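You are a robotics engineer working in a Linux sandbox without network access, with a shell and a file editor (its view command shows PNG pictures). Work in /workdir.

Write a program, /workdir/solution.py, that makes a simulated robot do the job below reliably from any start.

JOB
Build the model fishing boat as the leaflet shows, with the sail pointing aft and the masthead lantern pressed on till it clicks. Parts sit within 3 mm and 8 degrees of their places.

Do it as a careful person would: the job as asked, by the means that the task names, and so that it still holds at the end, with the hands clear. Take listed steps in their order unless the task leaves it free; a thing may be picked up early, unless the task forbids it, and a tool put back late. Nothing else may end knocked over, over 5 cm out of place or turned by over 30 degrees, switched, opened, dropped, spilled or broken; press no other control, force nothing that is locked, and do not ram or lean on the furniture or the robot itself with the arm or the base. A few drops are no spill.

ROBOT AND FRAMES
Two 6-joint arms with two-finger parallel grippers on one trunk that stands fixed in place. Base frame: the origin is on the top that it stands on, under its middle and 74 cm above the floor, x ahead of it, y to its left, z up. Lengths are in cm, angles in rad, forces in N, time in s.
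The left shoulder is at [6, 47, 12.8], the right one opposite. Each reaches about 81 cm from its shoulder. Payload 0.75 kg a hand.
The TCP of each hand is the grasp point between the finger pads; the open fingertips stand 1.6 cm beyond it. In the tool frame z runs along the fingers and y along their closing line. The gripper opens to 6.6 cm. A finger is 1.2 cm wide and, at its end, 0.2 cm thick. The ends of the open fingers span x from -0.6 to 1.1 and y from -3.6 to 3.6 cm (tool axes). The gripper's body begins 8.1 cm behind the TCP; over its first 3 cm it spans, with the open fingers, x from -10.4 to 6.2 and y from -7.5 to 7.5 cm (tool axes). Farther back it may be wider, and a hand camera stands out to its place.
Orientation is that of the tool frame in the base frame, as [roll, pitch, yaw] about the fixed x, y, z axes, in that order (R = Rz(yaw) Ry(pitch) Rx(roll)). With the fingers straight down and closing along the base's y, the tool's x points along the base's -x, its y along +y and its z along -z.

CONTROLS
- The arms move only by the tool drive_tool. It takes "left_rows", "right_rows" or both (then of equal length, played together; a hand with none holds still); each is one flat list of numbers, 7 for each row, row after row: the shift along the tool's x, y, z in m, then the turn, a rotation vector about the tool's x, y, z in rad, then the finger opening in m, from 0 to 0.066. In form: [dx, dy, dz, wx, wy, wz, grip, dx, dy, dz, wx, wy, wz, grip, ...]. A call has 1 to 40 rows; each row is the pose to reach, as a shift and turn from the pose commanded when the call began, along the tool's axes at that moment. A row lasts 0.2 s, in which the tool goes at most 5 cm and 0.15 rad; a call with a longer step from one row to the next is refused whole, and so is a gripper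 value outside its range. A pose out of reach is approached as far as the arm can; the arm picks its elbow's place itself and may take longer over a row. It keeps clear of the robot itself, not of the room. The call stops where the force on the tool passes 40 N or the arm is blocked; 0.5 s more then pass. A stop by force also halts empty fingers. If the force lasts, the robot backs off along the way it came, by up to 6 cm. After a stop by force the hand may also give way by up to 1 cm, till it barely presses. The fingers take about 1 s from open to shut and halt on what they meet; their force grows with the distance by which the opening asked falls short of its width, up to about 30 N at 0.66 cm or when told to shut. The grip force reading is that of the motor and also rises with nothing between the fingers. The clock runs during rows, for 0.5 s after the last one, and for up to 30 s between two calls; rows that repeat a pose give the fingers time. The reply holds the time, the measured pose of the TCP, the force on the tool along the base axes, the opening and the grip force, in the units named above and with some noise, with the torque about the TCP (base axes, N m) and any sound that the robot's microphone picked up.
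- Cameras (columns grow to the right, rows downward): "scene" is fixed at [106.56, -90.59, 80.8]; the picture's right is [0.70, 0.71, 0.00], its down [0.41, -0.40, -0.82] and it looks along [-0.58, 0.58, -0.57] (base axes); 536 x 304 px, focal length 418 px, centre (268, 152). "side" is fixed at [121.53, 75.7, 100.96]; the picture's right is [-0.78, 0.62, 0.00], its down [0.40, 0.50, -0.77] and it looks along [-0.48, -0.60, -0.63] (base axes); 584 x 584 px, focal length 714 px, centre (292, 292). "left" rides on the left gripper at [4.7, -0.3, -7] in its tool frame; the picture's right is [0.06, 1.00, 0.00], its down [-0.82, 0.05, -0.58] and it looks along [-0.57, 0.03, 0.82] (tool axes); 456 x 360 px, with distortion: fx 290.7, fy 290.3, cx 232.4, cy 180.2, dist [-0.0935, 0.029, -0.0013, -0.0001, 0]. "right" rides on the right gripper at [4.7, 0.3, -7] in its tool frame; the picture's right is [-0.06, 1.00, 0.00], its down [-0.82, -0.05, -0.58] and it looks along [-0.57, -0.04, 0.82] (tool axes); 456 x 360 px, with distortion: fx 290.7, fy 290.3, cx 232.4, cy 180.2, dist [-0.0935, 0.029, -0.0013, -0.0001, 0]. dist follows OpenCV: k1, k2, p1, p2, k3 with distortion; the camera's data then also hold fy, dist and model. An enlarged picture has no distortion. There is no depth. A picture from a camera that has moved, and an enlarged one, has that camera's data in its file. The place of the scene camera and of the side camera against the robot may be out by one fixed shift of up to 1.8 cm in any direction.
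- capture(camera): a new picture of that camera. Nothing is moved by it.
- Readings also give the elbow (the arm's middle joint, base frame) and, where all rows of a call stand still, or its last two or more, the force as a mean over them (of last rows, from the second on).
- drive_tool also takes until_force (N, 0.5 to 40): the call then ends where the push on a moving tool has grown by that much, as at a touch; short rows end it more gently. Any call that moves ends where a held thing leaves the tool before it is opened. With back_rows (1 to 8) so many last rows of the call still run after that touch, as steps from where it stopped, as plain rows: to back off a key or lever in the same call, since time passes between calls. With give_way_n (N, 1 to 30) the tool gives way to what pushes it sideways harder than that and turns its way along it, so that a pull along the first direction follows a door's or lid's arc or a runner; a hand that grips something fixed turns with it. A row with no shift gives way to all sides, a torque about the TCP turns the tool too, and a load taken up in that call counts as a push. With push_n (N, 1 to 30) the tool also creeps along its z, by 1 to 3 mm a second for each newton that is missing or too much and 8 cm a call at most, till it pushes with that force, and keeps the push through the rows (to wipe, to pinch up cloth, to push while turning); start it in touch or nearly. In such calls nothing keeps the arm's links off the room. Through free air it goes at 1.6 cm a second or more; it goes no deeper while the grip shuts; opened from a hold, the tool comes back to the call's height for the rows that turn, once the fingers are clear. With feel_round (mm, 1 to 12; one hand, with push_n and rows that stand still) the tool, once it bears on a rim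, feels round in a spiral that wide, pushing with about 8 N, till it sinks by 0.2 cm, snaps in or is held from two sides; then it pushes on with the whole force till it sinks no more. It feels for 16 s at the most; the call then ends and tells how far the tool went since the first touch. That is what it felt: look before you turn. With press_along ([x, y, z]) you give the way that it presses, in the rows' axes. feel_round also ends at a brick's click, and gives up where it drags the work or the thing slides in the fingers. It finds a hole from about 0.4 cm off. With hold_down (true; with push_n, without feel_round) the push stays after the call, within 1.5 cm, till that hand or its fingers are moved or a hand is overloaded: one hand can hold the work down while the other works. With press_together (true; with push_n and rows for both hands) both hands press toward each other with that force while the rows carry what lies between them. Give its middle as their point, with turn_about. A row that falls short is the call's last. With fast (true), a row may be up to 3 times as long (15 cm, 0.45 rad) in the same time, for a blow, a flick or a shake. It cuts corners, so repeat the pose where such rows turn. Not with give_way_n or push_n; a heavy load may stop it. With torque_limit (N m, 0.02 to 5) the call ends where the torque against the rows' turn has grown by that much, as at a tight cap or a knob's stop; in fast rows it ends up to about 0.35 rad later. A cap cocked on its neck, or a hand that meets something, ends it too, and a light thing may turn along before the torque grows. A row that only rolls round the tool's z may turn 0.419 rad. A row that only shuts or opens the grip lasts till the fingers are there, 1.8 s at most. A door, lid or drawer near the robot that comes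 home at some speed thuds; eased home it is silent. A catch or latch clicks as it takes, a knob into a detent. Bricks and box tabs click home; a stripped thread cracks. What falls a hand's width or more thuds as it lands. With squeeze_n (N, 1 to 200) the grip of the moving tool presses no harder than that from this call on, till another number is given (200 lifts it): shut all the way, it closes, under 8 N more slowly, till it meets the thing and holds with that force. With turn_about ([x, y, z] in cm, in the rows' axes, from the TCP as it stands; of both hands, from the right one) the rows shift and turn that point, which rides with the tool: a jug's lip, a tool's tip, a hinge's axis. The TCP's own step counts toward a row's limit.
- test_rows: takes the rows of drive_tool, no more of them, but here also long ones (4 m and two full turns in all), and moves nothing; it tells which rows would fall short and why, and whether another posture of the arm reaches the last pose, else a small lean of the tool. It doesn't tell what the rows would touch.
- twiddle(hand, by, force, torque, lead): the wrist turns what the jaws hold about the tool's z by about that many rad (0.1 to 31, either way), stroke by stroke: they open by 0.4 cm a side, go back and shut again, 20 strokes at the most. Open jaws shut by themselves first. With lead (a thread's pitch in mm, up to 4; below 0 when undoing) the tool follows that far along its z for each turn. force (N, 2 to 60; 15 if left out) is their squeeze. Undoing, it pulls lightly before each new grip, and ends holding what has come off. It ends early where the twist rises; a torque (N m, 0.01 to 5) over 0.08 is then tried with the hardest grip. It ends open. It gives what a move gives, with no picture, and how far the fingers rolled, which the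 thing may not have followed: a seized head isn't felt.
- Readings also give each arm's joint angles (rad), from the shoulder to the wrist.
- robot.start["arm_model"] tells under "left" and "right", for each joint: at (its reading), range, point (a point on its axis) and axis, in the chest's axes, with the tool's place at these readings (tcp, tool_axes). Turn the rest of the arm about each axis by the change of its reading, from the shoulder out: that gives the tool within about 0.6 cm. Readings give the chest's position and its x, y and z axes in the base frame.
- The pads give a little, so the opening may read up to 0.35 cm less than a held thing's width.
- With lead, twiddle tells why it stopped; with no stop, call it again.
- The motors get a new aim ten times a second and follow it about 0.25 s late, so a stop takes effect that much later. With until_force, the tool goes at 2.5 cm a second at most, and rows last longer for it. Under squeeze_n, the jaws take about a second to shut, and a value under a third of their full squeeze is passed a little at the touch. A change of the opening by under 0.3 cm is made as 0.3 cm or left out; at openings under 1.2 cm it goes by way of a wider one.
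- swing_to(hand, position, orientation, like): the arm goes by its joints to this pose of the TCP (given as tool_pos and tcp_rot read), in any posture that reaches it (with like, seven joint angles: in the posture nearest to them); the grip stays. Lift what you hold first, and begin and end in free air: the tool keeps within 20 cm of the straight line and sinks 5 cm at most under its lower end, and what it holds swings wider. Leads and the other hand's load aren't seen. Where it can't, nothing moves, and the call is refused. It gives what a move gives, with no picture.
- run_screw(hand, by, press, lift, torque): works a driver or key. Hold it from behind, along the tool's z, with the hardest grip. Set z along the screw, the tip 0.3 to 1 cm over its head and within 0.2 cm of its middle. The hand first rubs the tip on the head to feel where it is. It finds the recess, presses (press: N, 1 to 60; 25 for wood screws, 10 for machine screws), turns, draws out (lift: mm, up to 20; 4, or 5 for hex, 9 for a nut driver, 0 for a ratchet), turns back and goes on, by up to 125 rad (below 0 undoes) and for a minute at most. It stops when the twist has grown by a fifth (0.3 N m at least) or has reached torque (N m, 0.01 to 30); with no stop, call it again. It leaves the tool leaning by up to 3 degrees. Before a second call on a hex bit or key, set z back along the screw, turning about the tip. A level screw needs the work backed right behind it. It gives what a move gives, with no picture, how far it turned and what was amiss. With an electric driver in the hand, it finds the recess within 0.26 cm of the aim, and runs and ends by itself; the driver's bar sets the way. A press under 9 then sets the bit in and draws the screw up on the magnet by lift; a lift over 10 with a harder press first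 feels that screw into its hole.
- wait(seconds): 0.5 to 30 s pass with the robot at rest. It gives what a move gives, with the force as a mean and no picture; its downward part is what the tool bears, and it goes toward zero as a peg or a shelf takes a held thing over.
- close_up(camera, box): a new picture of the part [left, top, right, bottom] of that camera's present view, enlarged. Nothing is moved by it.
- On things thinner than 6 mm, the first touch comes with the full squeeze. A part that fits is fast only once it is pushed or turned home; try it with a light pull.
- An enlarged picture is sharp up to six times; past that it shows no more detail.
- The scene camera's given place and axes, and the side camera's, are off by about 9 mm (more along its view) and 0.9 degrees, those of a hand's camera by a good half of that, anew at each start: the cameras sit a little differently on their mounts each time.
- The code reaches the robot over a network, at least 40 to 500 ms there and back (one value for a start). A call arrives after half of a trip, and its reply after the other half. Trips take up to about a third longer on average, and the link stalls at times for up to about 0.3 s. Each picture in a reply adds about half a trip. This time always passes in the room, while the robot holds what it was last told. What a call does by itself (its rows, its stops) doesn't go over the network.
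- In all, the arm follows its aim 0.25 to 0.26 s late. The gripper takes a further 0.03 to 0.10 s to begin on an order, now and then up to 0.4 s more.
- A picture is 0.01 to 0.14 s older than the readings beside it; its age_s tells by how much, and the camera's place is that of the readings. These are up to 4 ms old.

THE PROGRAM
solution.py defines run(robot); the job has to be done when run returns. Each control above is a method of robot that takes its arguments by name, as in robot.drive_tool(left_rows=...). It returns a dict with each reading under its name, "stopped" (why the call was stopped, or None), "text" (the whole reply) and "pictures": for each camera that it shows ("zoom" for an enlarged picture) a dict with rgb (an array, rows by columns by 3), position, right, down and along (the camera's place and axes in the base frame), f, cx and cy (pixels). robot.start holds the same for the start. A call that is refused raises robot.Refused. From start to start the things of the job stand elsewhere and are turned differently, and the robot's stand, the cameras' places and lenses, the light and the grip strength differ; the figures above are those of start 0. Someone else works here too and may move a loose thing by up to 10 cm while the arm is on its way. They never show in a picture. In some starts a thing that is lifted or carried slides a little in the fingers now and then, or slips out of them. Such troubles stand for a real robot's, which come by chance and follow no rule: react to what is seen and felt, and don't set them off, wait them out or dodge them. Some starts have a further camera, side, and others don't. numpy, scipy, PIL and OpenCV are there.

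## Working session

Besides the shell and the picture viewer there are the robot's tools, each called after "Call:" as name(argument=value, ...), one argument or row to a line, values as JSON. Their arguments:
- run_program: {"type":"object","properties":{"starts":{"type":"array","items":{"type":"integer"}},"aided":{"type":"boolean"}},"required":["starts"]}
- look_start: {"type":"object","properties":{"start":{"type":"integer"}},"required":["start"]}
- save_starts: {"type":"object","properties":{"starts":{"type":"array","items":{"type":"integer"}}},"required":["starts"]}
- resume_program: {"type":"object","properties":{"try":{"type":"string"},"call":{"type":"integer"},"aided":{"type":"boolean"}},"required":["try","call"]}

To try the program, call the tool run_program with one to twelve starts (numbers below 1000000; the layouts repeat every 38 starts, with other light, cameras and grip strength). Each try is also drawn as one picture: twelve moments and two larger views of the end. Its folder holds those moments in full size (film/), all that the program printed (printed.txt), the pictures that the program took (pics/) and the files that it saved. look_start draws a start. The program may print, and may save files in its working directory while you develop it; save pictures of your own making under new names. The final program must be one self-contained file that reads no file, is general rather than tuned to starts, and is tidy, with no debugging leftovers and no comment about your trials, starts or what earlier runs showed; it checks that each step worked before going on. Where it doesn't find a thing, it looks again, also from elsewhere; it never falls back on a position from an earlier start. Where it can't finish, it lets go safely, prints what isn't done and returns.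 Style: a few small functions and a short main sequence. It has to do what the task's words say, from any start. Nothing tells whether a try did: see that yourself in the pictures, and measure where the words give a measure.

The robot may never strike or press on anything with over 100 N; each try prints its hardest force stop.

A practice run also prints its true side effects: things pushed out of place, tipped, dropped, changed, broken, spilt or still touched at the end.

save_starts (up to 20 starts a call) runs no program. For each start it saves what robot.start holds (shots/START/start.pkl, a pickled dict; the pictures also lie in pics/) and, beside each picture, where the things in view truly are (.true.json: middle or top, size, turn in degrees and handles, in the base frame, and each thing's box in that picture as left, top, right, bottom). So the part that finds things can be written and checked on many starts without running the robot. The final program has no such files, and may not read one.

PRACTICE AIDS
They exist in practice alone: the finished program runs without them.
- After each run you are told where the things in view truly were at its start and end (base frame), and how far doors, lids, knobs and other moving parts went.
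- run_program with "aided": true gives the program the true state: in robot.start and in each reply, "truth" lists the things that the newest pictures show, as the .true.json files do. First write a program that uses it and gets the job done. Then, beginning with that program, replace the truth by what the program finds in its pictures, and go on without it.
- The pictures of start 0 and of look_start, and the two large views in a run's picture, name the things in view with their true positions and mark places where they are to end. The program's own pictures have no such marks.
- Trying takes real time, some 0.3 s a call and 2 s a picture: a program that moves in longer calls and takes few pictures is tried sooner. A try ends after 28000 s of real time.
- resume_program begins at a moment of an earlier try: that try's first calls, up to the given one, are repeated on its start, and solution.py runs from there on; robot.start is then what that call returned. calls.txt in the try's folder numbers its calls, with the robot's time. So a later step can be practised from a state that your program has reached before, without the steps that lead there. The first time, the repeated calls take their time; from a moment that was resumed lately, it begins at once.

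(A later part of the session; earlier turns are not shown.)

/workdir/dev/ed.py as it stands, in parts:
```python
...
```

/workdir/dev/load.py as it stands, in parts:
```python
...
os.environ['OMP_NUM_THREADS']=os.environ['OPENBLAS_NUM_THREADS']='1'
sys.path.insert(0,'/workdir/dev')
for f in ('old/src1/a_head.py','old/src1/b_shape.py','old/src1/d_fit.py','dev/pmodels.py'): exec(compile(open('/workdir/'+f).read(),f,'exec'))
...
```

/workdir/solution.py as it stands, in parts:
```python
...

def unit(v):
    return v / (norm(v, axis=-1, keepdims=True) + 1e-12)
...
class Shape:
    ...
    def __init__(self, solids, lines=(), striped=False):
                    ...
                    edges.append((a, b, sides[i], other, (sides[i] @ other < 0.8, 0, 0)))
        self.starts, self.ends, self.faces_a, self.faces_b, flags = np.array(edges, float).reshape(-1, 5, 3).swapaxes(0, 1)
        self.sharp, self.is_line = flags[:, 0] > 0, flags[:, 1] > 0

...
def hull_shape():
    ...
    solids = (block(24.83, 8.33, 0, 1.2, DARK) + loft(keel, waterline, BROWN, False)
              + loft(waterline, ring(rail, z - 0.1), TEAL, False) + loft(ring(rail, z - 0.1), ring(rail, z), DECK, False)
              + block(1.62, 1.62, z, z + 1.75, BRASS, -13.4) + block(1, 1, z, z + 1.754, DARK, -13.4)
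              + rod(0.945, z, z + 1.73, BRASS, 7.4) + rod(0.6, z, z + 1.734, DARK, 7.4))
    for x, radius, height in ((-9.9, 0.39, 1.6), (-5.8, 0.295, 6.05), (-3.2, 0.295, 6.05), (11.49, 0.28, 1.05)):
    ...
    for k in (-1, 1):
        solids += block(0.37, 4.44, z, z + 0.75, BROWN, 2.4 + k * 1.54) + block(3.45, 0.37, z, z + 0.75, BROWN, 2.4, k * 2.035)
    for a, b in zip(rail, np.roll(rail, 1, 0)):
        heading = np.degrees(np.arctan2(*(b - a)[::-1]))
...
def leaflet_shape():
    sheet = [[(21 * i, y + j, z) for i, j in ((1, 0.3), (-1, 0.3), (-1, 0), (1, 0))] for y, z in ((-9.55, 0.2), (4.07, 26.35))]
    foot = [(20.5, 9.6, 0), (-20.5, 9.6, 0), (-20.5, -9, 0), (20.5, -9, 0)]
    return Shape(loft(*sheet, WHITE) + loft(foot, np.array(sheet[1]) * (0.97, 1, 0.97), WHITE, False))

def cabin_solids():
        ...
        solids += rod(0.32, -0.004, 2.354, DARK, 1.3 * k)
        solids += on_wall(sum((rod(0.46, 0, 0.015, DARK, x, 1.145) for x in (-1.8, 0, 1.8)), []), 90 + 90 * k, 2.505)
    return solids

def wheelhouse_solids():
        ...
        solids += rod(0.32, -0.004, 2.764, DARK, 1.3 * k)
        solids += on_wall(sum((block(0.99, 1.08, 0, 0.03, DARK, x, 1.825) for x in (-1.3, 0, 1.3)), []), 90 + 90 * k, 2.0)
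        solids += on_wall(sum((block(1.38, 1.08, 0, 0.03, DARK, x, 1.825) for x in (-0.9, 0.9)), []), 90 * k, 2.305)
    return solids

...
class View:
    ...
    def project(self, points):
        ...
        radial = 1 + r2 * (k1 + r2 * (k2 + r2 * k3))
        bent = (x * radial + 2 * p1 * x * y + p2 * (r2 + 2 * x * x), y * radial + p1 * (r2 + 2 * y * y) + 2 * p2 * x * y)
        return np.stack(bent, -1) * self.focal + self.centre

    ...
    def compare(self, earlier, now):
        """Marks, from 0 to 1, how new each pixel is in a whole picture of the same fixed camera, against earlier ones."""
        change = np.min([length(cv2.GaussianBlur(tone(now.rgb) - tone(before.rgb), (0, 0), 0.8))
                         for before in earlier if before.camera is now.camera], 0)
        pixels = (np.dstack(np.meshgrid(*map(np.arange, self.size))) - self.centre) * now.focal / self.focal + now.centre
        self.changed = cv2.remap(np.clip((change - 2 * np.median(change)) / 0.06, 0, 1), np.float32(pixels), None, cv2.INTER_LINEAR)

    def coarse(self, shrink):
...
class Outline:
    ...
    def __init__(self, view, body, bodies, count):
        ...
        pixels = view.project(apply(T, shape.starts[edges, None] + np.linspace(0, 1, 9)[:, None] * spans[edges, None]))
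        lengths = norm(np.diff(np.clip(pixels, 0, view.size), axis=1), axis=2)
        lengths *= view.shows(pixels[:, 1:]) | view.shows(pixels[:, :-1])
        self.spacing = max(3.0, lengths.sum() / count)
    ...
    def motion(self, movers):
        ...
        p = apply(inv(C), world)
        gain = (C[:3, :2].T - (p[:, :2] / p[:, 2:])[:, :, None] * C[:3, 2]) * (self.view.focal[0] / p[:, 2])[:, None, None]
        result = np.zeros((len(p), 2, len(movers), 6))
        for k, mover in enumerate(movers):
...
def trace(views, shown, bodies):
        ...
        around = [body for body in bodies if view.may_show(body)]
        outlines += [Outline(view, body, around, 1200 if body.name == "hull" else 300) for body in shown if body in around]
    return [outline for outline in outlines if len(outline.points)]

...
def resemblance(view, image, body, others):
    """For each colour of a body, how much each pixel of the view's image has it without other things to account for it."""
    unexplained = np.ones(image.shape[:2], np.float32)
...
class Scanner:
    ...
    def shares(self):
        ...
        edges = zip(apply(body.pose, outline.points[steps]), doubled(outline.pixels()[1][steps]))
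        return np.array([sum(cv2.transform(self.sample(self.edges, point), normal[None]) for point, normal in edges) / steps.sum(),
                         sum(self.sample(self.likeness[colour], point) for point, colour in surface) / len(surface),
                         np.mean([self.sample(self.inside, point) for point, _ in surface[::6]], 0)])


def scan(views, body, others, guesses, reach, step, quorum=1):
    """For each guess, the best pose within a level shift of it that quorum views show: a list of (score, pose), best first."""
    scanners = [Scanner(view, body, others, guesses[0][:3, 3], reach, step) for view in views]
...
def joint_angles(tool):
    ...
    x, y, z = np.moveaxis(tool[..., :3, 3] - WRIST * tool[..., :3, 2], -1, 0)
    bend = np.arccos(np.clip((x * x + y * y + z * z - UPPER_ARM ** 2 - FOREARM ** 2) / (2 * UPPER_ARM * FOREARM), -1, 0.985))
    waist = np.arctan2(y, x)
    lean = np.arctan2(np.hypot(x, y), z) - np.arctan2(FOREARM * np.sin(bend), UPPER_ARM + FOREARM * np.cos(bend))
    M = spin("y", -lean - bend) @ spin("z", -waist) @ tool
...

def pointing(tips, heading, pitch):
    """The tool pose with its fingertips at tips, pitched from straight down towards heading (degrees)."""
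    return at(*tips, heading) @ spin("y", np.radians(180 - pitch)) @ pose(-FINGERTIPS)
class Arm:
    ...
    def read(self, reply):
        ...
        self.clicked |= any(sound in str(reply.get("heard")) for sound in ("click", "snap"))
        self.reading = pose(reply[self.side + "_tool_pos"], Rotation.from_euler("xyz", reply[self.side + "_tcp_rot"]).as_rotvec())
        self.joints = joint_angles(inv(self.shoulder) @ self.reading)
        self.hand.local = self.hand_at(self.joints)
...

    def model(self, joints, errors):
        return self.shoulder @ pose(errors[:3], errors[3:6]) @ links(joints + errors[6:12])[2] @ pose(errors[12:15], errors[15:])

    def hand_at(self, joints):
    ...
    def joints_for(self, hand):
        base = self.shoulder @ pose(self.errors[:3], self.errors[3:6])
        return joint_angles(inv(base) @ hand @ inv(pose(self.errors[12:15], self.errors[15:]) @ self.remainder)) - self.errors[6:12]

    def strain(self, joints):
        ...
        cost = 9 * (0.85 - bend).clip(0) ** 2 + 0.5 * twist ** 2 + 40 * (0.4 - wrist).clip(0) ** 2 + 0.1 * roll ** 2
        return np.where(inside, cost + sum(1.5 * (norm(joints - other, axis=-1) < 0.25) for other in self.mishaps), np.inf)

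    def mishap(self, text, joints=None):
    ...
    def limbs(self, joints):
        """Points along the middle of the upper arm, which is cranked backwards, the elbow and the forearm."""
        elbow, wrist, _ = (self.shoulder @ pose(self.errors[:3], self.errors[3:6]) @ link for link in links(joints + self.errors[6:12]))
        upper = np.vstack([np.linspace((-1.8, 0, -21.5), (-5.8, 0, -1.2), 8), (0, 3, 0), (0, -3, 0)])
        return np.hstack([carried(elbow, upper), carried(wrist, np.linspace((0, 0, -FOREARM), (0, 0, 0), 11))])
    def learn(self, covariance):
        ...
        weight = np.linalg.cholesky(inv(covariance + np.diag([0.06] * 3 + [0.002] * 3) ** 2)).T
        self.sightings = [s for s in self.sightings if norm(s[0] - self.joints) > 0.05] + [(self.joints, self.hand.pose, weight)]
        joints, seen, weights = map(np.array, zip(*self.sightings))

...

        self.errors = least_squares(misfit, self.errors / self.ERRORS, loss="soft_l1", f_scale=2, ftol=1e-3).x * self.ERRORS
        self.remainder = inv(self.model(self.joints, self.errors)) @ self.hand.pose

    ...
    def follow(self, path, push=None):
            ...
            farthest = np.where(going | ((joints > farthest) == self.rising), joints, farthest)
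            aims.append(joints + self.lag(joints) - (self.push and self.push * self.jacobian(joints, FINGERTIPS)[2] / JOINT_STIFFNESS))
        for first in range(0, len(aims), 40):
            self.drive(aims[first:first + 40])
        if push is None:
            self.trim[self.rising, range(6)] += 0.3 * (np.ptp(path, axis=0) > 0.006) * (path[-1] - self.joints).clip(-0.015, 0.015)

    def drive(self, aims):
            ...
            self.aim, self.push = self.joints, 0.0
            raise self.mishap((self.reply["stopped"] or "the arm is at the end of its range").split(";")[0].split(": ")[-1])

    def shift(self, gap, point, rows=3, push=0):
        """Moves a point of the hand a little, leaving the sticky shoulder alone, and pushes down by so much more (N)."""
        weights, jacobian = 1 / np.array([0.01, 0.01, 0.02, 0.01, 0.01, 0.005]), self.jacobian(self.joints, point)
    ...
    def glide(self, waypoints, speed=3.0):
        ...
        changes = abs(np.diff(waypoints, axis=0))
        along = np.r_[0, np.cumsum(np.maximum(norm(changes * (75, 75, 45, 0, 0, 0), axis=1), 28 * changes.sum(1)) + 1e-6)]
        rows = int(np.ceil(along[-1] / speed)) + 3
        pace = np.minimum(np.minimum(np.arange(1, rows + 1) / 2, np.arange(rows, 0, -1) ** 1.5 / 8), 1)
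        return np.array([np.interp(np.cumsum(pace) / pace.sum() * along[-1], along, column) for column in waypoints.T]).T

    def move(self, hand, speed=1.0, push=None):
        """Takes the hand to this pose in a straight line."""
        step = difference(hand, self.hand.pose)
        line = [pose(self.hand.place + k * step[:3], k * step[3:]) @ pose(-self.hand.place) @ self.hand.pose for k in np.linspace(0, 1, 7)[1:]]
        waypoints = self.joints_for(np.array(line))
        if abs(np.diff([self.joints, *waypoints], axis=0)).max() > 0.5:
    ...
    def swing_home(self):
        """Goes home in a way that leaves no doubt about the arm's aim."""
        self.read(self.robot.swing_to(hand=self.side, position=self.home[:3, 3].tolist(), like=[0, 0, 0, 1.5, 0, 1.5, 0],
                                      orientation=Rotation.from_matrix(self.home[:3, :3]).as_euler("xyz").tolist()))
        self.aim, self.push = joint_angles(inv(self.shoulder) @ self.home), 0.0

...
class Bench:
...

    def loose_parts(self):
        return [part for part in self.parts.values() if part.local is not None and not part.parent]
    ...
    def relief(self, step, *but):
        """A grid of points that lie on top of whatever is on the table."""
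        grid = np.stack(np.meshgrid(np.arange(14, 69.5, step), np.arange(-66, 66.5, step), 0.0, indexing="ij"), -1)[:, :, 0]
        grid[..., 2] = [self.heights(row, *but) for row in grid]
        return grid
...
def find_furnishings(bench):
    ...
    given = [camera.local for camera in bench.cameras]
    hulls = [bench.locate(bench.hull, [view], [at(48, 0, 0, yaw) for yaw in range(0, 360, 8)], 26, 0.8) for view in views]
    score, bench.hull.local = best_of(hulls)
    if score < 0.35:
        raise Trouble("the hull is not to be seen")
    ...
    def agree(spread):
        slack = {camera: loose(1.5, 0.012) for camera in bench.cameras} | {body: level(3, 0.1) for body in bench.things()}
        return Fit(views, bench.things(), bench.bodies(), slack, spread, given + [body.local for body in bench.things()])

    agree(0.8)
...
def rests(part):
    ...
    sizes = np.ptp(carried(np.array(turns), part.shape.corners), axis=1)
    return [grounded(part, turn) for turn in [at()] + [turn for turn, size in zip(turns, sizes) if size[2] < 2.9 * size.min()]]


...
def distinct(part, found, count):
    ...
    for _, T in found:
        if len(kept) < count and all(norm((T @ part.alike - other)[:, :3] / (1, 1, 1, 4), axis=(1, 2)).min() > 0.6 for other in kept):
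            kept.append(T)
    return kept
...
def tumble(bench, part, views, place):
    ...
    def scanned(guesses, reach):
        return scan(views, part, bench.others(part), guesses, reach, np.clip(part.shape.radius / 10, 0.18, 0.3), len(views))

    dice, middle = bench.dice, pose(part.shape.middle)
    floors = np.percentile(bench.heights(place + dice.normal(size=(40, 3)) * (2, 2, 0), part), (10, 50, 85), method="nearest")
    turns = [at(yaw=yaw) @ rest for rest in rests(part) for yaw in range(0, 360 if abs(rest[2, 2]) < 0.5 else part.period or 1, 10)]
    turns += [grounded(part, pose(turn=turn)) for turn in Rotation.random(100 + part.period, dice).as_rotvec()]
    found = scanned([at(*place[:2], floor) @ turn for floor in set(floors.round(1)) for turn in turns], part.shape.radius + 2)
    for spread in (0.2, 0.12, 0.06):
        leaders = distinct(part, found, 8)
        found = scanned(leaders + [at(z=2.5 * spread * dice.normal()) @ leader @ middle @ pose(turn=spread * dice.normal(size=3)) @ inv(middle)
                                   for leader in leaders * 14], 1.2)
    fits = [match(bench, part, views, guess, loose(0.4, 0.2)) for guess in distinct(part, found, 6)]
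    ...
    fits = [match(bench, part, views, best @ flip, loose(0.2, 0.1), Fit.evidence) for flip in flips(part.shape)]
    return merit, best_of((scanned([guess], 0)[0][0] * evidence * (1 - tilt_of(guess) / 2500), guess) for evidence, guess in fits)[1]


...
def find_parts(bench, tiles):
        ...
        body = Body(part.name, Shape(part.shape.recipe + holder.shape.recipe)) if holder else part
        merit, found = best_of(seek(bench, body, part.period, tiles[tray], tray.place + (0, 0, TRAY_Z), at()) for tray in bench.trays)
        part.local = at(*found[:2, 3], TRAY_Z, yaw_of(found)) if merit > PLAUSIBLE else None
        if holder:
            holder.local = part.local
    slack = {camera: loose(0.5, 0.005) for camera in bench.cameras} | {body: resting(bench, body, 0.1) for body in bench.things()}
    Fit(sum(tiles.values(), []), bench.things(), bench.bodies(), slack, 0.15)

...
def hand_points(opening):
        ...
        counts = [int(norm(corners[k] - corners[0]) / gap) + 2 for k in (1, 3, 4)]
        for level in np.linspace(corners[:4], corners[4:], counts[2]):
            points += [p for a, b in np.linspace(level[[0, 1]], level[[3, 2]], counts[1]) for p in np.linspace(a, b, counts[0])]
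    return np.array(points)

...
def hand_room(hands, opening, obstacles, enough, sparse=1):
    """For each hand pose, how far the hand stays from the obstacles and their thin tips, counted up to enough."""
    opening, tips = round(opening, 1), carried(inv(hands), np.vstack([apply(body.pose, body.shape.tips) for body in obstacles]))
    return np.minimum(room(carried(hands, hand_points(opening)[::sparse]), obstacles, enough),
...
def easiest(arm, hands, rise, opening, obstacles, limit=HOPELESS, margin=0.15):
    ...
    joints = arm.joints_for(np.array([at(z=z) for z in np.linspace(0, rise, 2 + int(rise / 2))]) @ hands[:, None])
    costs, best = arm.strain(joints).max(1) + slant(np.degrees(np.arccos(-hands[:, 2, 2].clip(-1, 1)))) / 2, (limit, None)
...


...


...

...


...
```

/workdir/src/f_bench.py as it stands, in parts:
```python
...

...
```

```bash
cd /workdir && cat > tmp/e.py <<'EOF'
import sys; sys.path.insert(0,'/workdir/dev')
from ed import sub
sub('f','    note("agree", agree(0.3).support())\n','    agree(0.3)\n')
sub('b','''        self.starts, self.ends, self.faces_a, self.faces_b, flags = np.array(edges, float).reshape(-1, 5, 3).swapaxes(0, 1)
''','''        edges = np.array(edges, float).reshape(-1, 5, 3)
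        self.starts, self.ends, self.faces_a, self.faces_b, flags = edges.swapaxes(0, 1)
''')
sub('c','''              + loft(waterline, ring(rail, z - 0.1), TEAL, False) + loft(ring(rail, z - 0.1), ring(rail, z), DECK, False)
''','''              + loft(waterline, ring(rail, z - 0.1), TEAL, False)
              + loft(ring(rail, z - 0.1), ring(rail, z), DECK, False)
''')
sub('c','''BROWN, 2.4 + k * 1.54) + block(3.45''','''BROWN, 2.4 + k * 1.54)
        solids += block(3.45''')
sub('c','''    sheet = [[(21 * i, y + j, z) for i, j in ((1, 0.3), (-1, 0.3), (-1, 0), (1, 0))] for y, z in ((-9.55, 0.2), (4.07, 26.35))]
''','''    sheet = [[(21 * i, y + j, z) for i, j in ((1, 0.3), (-1, 0.3), (-1, 0), (1, 0))]
             for y, z in ((-9.55, 0.2), (4.07, 26.35))]
''')
sub('c','''        solids += on_wall(sum((block(0.99, 1.08, 0, 0.03, DARK, x, 1.825) for x in (-1.3, 0, 1.3)), []), 90 + 90 * k, 2.0)
        solids += on_wall(sum((block(1.38, 1.08, 0, 0.03, DARK, x, 1.825) for x in (-0.9, 0.9)), []), 90 * k, 2.305)
''','''        for x in (-1.3, 0, 1.3):
            solids += on_wall(block(0.99, 1.08, 0, 0.03, DARK, x, 1.825), 90 + 90 * k, 2.0)
        for x in (-0.9, 0.9):
            solids += on_wall(block(1.38, 1.08, 0, 0.03, DARK, x, 1.825), 90 * k, 2.305)
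''')
sub('c','''        solids += on_wall(sum((rod(0.46, 0, 0.015, DARK, x, 1.145) for x in (-1.8, 0, 1.8)), []), 90 + 90 * k, 2.505)
''','''        for x in (-1.8, 0, 1.8):
            solids += on_wall(rod(0.46, 0, 0.015, DARK, x, 1.145), 90 + 90 * k, 2.505)
''')
sub('d','''p2 * (r2 + 2 * x * x), y * radial''','''p2 * (r2 + 2 * x * x),
                y * radial''')
sub('d','''"""Marks, from 0 to 1, how new each pixel is in a whole picture of the same fixed camera, against earlier ones."""''',
 '''"""Marks, from 0 to 1, how new each pixel is, going by whole pictures of the same fixed camera."""''')
sub('d','''        pixels = (np.dstack(np.meshgrid(*map(np.arange, self.size))) - self.centre) * now.focal / self.focal + now.centre
        self.changed = cv2.remap(np.clip((change - 2 * np.median(change)) / 0.06, 0, 1), np.float32(pixels), None, cv2.INTER_LINEAR)
''','''        pixels = np.dstack(np.meshgrid(*map(np.arange, self.size)))
        pixels = np.float32((pixels - self.centre) * now.focal / self.focal + now.centre)
        self.changed = cv2.remap(np.clip((change - 2 * np.median(change)) / 0.06, 0, 1), pixels, None, cv2.INTER_LINEAR)
''')
sub('d','''        gain = (C[:3, :2].T - (p[:, :2] / p[:, 2:])[:, :, None] * C[:3, 2]) * (self.view.focal[0] / p[:, 2])[:, None, None]
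''','''        gain = C[:3, :2].T - (p[:, :2] / p[:, 2:])[:, :, None] * C[:3, 2]
        gain *= (self.view.focal[0] / p[:, 2])[:, None, None]
''')
sub('d','''1200 if body.name == "hull" else 300) for body in shown''','''1200 if body.name == "hull" else 300)
                     for body in shown''')
sub('d','''"""For each colour of a body, how much each pixel of the view's image has it without other things to account for it."""''',
 '''"""For each colour of a body, how much each pixel of the image has it with no other thing to account for it."""''')
sub('d','''        return np.array([sum(cv2.transform(self.sample(self.edges, point), normal[None]) for point, normal in edges) / steps.sum(),
                         sum(self.sample(self.likeness[colour], point) for point, colour in surface) / len(surface),
                         np.mean([self.sample(self.inside, point) for point, _ in surface[::6]], 0)])
''','''        on_edges = sum(cv2.transform(self.sample(self.edges, point), normal[None]) for point, normal in edges)
        in_colour = sum(self.sample(self.likeness[colour], point) for point, colour in surface)
        in_view = np.mean([self.sample(self.inside, point) for point, _ in surface[::6]], 0)
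        return np.array([on_edges / steps.sum(), in_colour / len(surface), in_view])
''')
sub('d','''"""For each guess, the best pose within a level shift of it that quorum views show: a list of (score, pose), best first."""''',
 '''"""For each guess, the best score and pose within a level shift of it that quorum views show; the best first."""''')
sub('e','''    bend = np.arccos(np.clip((x * x + y * y + z * z - UPPER_ARM ** 2 - FOREARM ** 2) / (2 * UPPER_ARM * FOREARM), -1, 0.985))
    waist = np.arctan2(y, x)
''','''    stretch = (x * x + y * y + z * z - UPPER_ARM ** 2 - FOREARM ** 2) / (2 * UPPER_ARM * FOREARM)
    waist, bend = np.arctan2(y, x), np.arccos(np.clip(stretch, -1, 0.985))
''')
sub('e','''        self.reading = pose(reply[self.side + "_tool_pos"], Rotation.from_euler("xyz", reply[self.side + "_tcp_rot"]).as_rotvec())
''','''        turn = Rotation.from_euler("xyz", reply[self.side + "_tcp_rot"]).as_rotvec()
        self.reading = pose(reply[self.side + "_tool_pos"], turn)
''')
sub('e','''    def model(self, joints, errors):
        return self.shoulder @ pose(errors[:3], errors[3:6]) @ links(joints + errors[6:12])[2] @ pose(errors[12:15], errors[15:])
''','''    def frames(self, errors):
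        """The true pose of the shoulder, the joints' offsets and the hand's offset that these errors stand for."""
        return self.shoulder @ pose(errors[:3], errors[3:6]), errors[6:12], pose(errors[12:15], errors[15:])

    def model(self, joints, errors):
        base, offsets, tool = self.frames(errors)
        return base @ links(joints + offsets)[2] @ tool
''')
sub('e','''        base = self.shoulder @ pose(self.errors[:3], self.errors[3:6])
        return joint_angles(inv(base) @ hand @ inv(pose(self.errors[12:15], self.errors[15:]) @ self.remainder)) - self.errors[6:12]
''','''        base, offsets, tool = self.frames(self.errors)
        return joint_angles(inv(base) @ hand @ inv(tool @ self.remainder)) - offsets
''')
sub('e','''        return np.where(inside, cost + sum(1.5 * (norm(joints - other, axis=-1) < 0.25) for other in self.mishaps), np.inf)
''','''        cost = cost + sum(1.5 * (norm(joints - other, axis=-1) < 0.25) for other in self.mishaps)
        return np.where(inside, cost, np.inf)
''')
sub('e','''        elbow, wrist, _ = (self.shoulder @ pose(self.errors[:3], self.errors[3:6]) @ link for link in links(joints + self.errors[6:12]))
''','''        base, offsets, _ = self.frames(self.errors)
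        elbow, wrist, _ = (base @ link for link in links(joints + offsets))
''')
sub('e','''        self.sightings = [s for s in self.sightings if norm(s[0] - self.joints) > 0.05] + [(self.joints, self.hand.pose, weight)]
''','''        elsewhere = [sighting for sighting in self.sightings if norm(sighting[0] - self.joints) > 0.05]
        self.sightings = elsewhere + [(self.joints, self.hand.pose, weight)]
''')
sub('e','''        self.errors = least_squares(misfit, self.errors / self.ERRORS, loss="soft_l1", f_scale=2, ftol=1e-3).x * self.ERRORS
''','''        solution = least_squares(misfit, self.errors / self.ERRORS, loss="soft_l1", f_scale=2, ftol=1e-3)
        self.errors = solution.x * self.ERRORS
''')
sub('e','''            aims.append(joints + self.lag(joints) - (self.push and self.push * self.jacobian(joints, FINGERTIPS)[2] / JOINT_STIFFNESS))
''','''            give = self.push and self.push * self.jacobian(joints, FINGERTIPS)[2] / JOINT_STIFFNESS
            aims.append(joints + self.lag(joints) - give)
''')
sub('e','''            self.trim[self.rising, range(6)] += 0.3 * (np.ptp(path, axis=0) > 0.006) * (path[-1] - self.joints).clip(-0.015, 0.015)
''','''            shortfall = (path[-1] - self.joints).clip(-0.015, 0.015)
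            self.trim[self.rising, range(6)] += 0.3 * (np.ptp(path, axis=0) > 0.006) * shortfall
''')
sub('e','''            raise self.mishap((self.reply["stopped"] or "the arm is at the end of its range").split(";")[0].split(": ")[-1])
''','''            reason = self.reply["stopped"] or "the arm is at the end of its range"
            raise self.mishap(reason.split(";")[0].split(": ")[-1])
''')
sub('e','''"""Moves a point of the hand a little, leaving the sticky shoulder alone, and pushes down by so much more (N)."""''',
 '''"""Moves a point of the hand a little, sparing the sticky shoulder, and pushes down by so much more (N)."""''')
sub('e','''        along = np.r_[0, np.cumsum(np.maximum(norm(changes * (75, 75, 45, 0, 0, 0), axis=1), 28 * changes.sum(1)) + 1e-6)]
''','''        lengths = np.maximum(norm(changes * (75, 75, 45, 0, 0, 0), axis=1), 28 * changes.sum(1))
        along = np.r_[0, np.cumsum(lengths + 1e-6)]
''')
sub('e','''        return np.array([np.interp(np.cumsum(pace) / pace.sum() * along[-1], along, column) for column in waypoints.T]).T
''','''        marks = np.cumsum(pace) / pace.sum() * along[-1]
        return np.array([np.interp(marks, along, column) for column in waypoints.T]).T
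''')
sub('e','''        step = difference(hand, self.hand.pose)
        line = [pose(self.hand.place + k * step[:3], k * step[3:]) @ pose(-self.hand.place) @ self.hand.pose for k in np.linspace(0, 1, 7)[1:]]
''','''        step, turn = difference(hand, self.hand.pose), pose(-self.hand.place) @ self.hand.pose
        line = [pose(self.hand.place + k * step[:3], k * step[3:]) @ turn for k in np.linspace(0, 1, 7)[1:]]
''')
sub('e','''        self.read(self.robot.swing_to(hand=self.side, position=self.home[:3, 3].tolist(), like=[0, 0, 0, 1.5, 0, 1.5, 0],
                                      orientation=Rotation.from_matrix(self.home[:3, :3]).as_euler("xyz").tolist()))
''','''        place, turn = self.home[:3, 3].tolist(), Rotation.from_matrix(self.home[:3, :3]).as_euler("xyz").tolist()
        self.read(self.robot.swing_to(hand=self.side, position=place, orientation=turn, like=[0, 0, 0, 1.5, 0, 1.5, 0]))
''')
sub('f','''        grid = np.stack(np.meshgrid(np.arange(14, 69.5, step), np.arange(-66, 66.5, step), 0.0, indexing="ij"), -1)[:, :, 0]
''','''        grid = lattice(np.arange(14, 69.5, step), np.arange(-66, 66.5, step), 0.0)[:, :, 0]
''')
sub('a','''def unit(v):''','''def lattice(*axes):
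    return np.stack(np.meshgrid(*axes, indexing="ij"), -1)


def unit(v):''')
sub('f','''    hulls = [bench.locate(bench.hull, [view], [at(48, 0, 0, yaw) for yaw in range(0, 360, 8)], 26, 0.8) for view in views]
    score, bench.hull.local = best_of(hulls)
''','''    guesses = [at(48, 0, 0, yaw) for yaw in range(0, 360, 8)]
    score, bench.hull.local = best_of([bench.locate(bench.hull, [view], guesses, 26, 0.8) for view in views])
''')
sub('f','''        slack = {camera: loose(1.5, 0.012) for camera in bench.cameras} | {body: level(3, 0.1) for body in bench.things()}
        return Fit(views, bench.things(), bench.bodies(), slack, spread, given + [body.local for body in bench.things()])
''','''        things = bench.things()
        slack = {camera: loose(1.5, 0.012) for camera in bench.cameras} | {body: level(3, 0.1) for body in things}
        Fit(views, things, bench.bodies(), slack, spread, given + [body.local for body in things])
''')
sub('f','''    return [grounded(part, turn) for turn in [at()] + [turn for turn, size in zip(turns, sizes) if size[2] < 2.9 * size.min()]]
''','''    stable = [turn for turn, size in zip(turns, sizes) if size[2] < 2.9 * size.min()]
    return [grounded(part, turn) for turn in [at()] + stable]
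''')
sub('f','''        if len(kept) < count and all(norm((T @ part.alike - other)[:, :3] / (1, 1, 1, 4), axis=(1, 2)).min() > 0.6 for other in kept):
''','''        gaps = (norm((T @ part.alike - other)[:, :3] / (1, 1, 1, 4), axis=(1, 2)).min() for other in kept)
        if len(kept) < count and all(gap > 0.6 for gap in gaps):
''')
sub('f','''        return scan(views, part, bench.others(part), guesses, reach, np.clip(part.shape.radius / 10, 0.18, 0.3), len(views))

    dice, middle = bench.dice, pose(part.shape.middle)
    floors = np.percentile(bench.heights(place + dice.normal(size=(40, 3)) * (2, 2, 0), part), (10, 50, 85), method="nearest")
    turns = [at(yaw=yaw) @ rest for rest in rests(part) for yaw in range(0, 360 if abs(rest[2, 2]) < 0.5 else part.period or 1, 10)]
''','''        return scan(views, part, bench.others(part), guesses, reach, np.clip(radius / 10, 0.18, 0.3), len(views))

    def jolted(T, spread):
        return at(z=2.5 * spread * dice.normal()) @ T @ middle @ pose(turn=spread * dice.normal(size=3)) @ inv(middle)

    dice, middle, radius = bench.dice, pose(part.shape.middle), part.shape.radius
    heights = bench.heights(place + dice.normal(size=(40, 3)) * (2, 2, 0), part)
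    floors = set(np.percentile(heights, (10, 50, 85), method="nearest").round(1))
    turns = [at(yaw=yaw) @ rest for rest in rests(part)
             for yaw in range(0, 360 if abs(rest[2, 2]) < 0.5 else part.period or 1, 10)]
''')
sub('f','''for floor in set(floors.round(1)) for turn in turns], part.shape.radius + 2)''','''for floor in floors for turn in turns], radius + 2)''')
sub('f','''[at(z=2.5 * spread * dice.normal()) @ leader @ middle @ pose(turn=spread * dice.normal(size=3)) @ inv(middle)
                                   for leader in leaders * 14]''','''[jolted(leader, spread) for leader in leaders * 14]''')
sub('f','''    return merit, best_of((scanned([guess], 0)[0][0] * evidence * (1 - tilt_of(guess) / 2500), guess) for evidence, guess in fits)[1]
''','''    rated = ((scanned([guess], 0)[0][0] * evidence * (1 - tilt_of(guess) / 2500), guess) for evidence, guess in fits)
    return merit, best_of(rated)[1]
''')
sub('f','''tray.place + (0, 0, TRAY_Z), at()) for tray in bench.trays)''','''tray.place + (0, 0, TRAY_Z), at())
                               for tray in bench.trays)''')
sub('f','''    slack = {camera: loose(0.5, 0.005) for camera in bench.cameras} | {body''','''    slack = {camera: loose(0.5, 0.005) for camera in bench.cameras}
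    slack |= {body''')
sub('f','''    def loose_parts(self):''','''    def boat(self):
        return [body for body in self.things() if self.hull in body.chain()]

    def loose_parts(self):''')
sub('g','''        for level in np.linspace(corners[:4], corners[4:], counts[2]):
            points += [p for a, b in np.linspace(level[[0, 1]], level[[3, 2]], counts[1]) for p in np.linspace(a, b, counts[0])]
''','''        for layer in np.linspace(corners[:4], corners[4:], counts[2]):
            for a, b in np.linspace(layer[[0, 1]], layer[[3, 2]], counts[1]):
                points.extend(np.linspace(a, b, counts[0]))
''')
sub('g','''    opening, tips = round(opening, 1), carried(inv(hands), np''','''    opening = round(opening, 1)
    tips = carried(inv(hands), np''')
sub('g','''    costs, best = arm.strain(joints).max(1) + slant(np.degrees(np.arccos(-hands[:, 2, 2].clip(-1, 1)))) / 2, (limit, None)
''','''    pitches = np.degrees(np.arccos(-hands[:, 2, 2].clip(-1, 1)))
    costs, best = arm.strain(joints).max(1) + slant(pitches) / 2, (limit, None)
''')
sub('g','''axis=1), ends[1] + 0.25''','''axis=1),
                            ends[1] + 0.25''')
sub('g','''            yield 3, at(z=part.shape.top / 2, yaw=yaw) @ spin("y", np.pi / 2) @ at(z=0.3, yaw=roll) @ pose(-FINGERTIPS), part.shape.top
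''','''            tips = at(z=part.shape.top / 2, yaw=yaw) @ spin("y", np.pi / 2) @ at(z=0.3, yaw=roll)
            yield 3, tips @ pose(-FINGERTIPS), part.shape.top
''')
sub('g','''"""The best grasp to take a part from one pose to another: the hand's pose, the same on the part, the width; or None."""
''','''"""The best grasp, if any, to take a part from one pose to another: hand pose, the same on the part, width."""
''')
sub('g','''        putting, put = easiest(arm, [goal @ turn @ grasp for turn in part.alike], rise,''','''        putting, put = easiest(arm, goal @ part.alike @ grasp, rise,''')
sub('g','''easiest(arm, [source @ turn @ grasp for turn in part.alike], 4,''','''easiest(arm, source @ part.alike @ grasp, 4,''')
sub('g','''    flat = (cv2.morphologyEx(grid[..., 2].copy(), cv2.MORPH_GRADIENT, np.ones((5, 5)), borderValue=9) < 0.2) & (grid[..., 2] < 1)
''','''    roughness = cv2.morphologyEx(grid[..., 2].copy(), cv2.MORPH_GRADIENT, np.ones((5, 5)), borderValue=9)
    flat = (roughness < 0.2) & (grid[..., 2] < 1)
''')
sub('g','''    ways = [*rests(part)''','''    appeal = space + 12 * spots[:, 2] - 0.1 * abs(spots[:, 1] - 0.7 * arm.shoulder[1, 3])
    ways = [*rests(part)''')
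sub('g','''abs(ranges - out) - space - 12 * spots[:, 2] + 0.1 * abs(spots[:, 1] - 0.7 * arm.shoulder[1, 3]))''','''abs(ranges - out) - appeal)''')
sub('g','''        if other is not part and other.name not in bench.holders and room(apply(part.pose, part.shape.samples)[None], [other], 3) < 3:
''','''        near = room(apply(part.pose, part.shape.samples)[None], [other], 3) < 3
        if near and other is not part and other.name not in bench.holders:
''')
sub('g','''    return np.concatenate([(enough - room(carried(some, rim), others, enough)) ** 2 for some in np.array_split(hulls, 60)])
''','''    gaps = np.concatenate([room(carried(some, rim), others, enough) for some in np.array_split(hulls, 60)])
    return (enough - gaps) ** 2
''')
sub('g','''    bow = np.sign(sum(part.seat[0, 3] * part.place[1] for part in bench.things() if part.name in ("funnel", "capstan", "foremast")))
''','''    outermost = [part for part in bench.things() if part.name in ("funnel", "capstan", "foremast")]
    bow = np.sign(sum(part.seat[0, 3] * part.place[1] for part in outermost))
''')
sub('g','''    boat = [body for body in bench.things() if bench.hull in body.chain()]
''','')
sub('g','''        grasp, width = HATCH @ pointing((0, 0, DECK_Z + 0.15 + pitch / 150), heading, pitch), 3.45 if heading % 180 else 4.45
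        if hand_room(bench.hull.pose @ grasp[None], jaw_width(width), boat, 1)''','''        grasp = HATCH @ pointing((0, 0, DECK_Z + 0.15 + pitch / 150), heading, pitch)
        width = 3.45 if heading % 180 else 4.45
        if hand_room(bench.hull.pose @ grasp[None], jaw_width(width), bench.boat(), 1)''')
sub('g','''[body for body in bench.things() if bench.hull not in body.chain() and body.shape.top''','''[body for body in bench.things(*bench.boat()) if body.shape.top''')
sub('g','''"""The next drag of the hull on the cheapest way to a good berth: route, arm, grasp and width; None if it stands well.
''','''"""The next drag, if any is needed, on the hull's cheapest way to a good berth: route, arm, grasp and width.
''')
sub('g','''np.stack(np.meshgrid(x % 2 + np.arange(28, 72, 2), y % 2 + np.arange(-30, 30, 2), yaw + np.arange(-180, 180, 10), indexing="ij"), -1)''',
 '''lattice(x % 2 + np.arange(28, 72, 2), y % 2 + np.arange(-30, 30, 2), yaw + np.arange(-180, 180, 10))''')
sub('g','''[body for body in bench.things() if bench.hull not in body.chain()], 2.5)''','''bench.things(*bench.boat()), 2.5)''')
sub('g','''        toll[free] = 0.02 * (width - 3 + slant(180 - tilt_of(grasp)) + 2 * drag_costs(bench, arm, hulls[free.ravel()] @ grasp) + crowd[free])
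''','''        dragging = drag_costs(bench, arm, hulls[free.ravel()] @ grasp)
        toll[free] = 0.02 * (width - 3 + slant(180 - tilt_of(grasp)) + 2 * dragging + crowd[free])
''')
sub('h','''heading, pitch) for more in''','''heading, pitch)
                for more in''')
sub('h','''        fits.append((Fit([view], [arm.hand], [arm.hand], {arm.camera: loose(0.6, 0.006)}, 0.4, [given]).support(), arm.camera.local))
''','''        fit = Fit([view], [arm.hand], [arm.hand], {arm.camera: loose(0.6, 0.006)}, 0.4, [given])
        fits.append((fit.support(), arm.camera.local))
''')
sub('h','''(bench.hull, 15, 25), (tray, 25, 30)''','''(bench.hull, 15, 25),
                               (tray, 25, 30)''')
sub('h','''            evidence += cv2.remap(view.changed * alike, pixels, None, cv2.INTER_LINEAR) / (300 + np.sum(view.changed * alike))
''','''            novel = view.changed * alike
            evidence += cv2.remap(novel, pixels, None, cv2.INTER_LINEAR) / (300 + novel.sum())
''')
sub('h','''"""Looks closely for a part near a place, with a hand camera too if need be: how convincing the find is, and its pose."""''',
 '''"""Looks closely for a part near a place, with a hand camera too if need be. Returns the find's merit and pose."""''')
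sub('h','''"""Ever wider searches for a part that was last at this pose; each gives how convincing its find is, and the pose."""''',
 '''"""Ever wider searches for a part that was last at this pose; each gives its find's merit and pose."""''')
sub('h','''        support, found = match(bench, part, bench.close_ups(apply(guess, part.shape.middle), part.shape.radius + 2), guess)
''','''        views = bench.close_ups(apply(guess, part.shape.middle), part.shape.radius + 2)
        support, found = match(bench, part, views, guess)
''')
sub('h','''vacant(bench, part, found), found) for merit''','''vacant(bench, part, found), found)
                      for merit''')
sub('i','''    touches = [pointing((0, 0, part.shape.top), yaw, pitch) @ pose(FINGERTIPS - edge) for yaw in range(0, 360, 12) for pitch in (10, 20, 30)]
    _, hand, arm = min(((*easiest(arm, part.pose @ touches, 3, 0, bench.things(part)), arm) for arm in bench.arms), key=lambda way: way[0])
''','''    touches = [pointing((0, 0, part.shape.top), yaw, pitch) @ pose(FINGERTIPS - edge)
               for yaw in range(0, 360, 12) for pitch in (10, 20, 30)]
    ways = [(*easiest(arm, part.pose @ touches, 3, 0, bench.things(part)), arm) for arm in bench.arms]
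    _, hand, arm = min(ways, key=lambda way: way[0])
''')
sub('i','''    before, fits = arm.pinch.local, []
    for (x, z), turn in itertools.product(((0, 0), (0, 0.8), (0, -0.8), (0.6, 0.3), (-0.6, 0.3)), (0, 0.15, -0.15, 0.4, -0.4)):
''','''    before, slack, fits = arm.pinch.local, {arm.pinch: [0.4, 0.1, 0.4, 0.05, 0.2, 0.05]}, []
    slides = (0, 0), (0, 0.8), (0, -0.8), (0.6, 0.3), (-0.6, 0.3)
    for (x, z), turn in itertools.product(slides, (0, 0.15, -0.15, 0.4, -0.4)):
''')
sub('i','''bench.bodies(), {arm.pinch: [0.4, 0.1, 0.4, 0.05, 0.2, 0.05]}, 0.4)''','''bench.bodies(), slack, 0.4)''')
EOF
python tmp/e.py; sed -i 's/over 130:.,sum(len(l)>130/over 120:'"'"',sum(len(l)>120/' final.sh; ./final.sh; awk 'length>120' solution.py; (python dev/replay.py 030_start243 > tmp/o0.txt 2>&1 & python dev/replay.py 030_start258 > tmp/o1.txt 2>&1; wait); cat tmp/o0.txt tmp/o1.txt
```

```text
unused: []
unused consts: []
1917 lines; longest 120 over 120: 0
Trouble: the hull is not seen where it should be
Trouble: the held thing left the tool
The boat is built.
030_start243 640 calls; worst 0 first diff None 119 s
Trouble: the hatch cover is not seen where it should be
END call 584: length
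030_start258 584 calls; worst 0 first diff None 98 s
```

```bash
cd /workdir && rm -f tmp/sabotage.py && cp solution.py old/final_031.py && rm -rf runs/0[01]*/pics runs/02[0-7]*/pics runs/0[01]*/fit_* && python -c "print([s%38 for s in (30408,41056,52083,63104,74126,85147)])"
```

```text
[8, 16, 23, 24, 26, 27]
```

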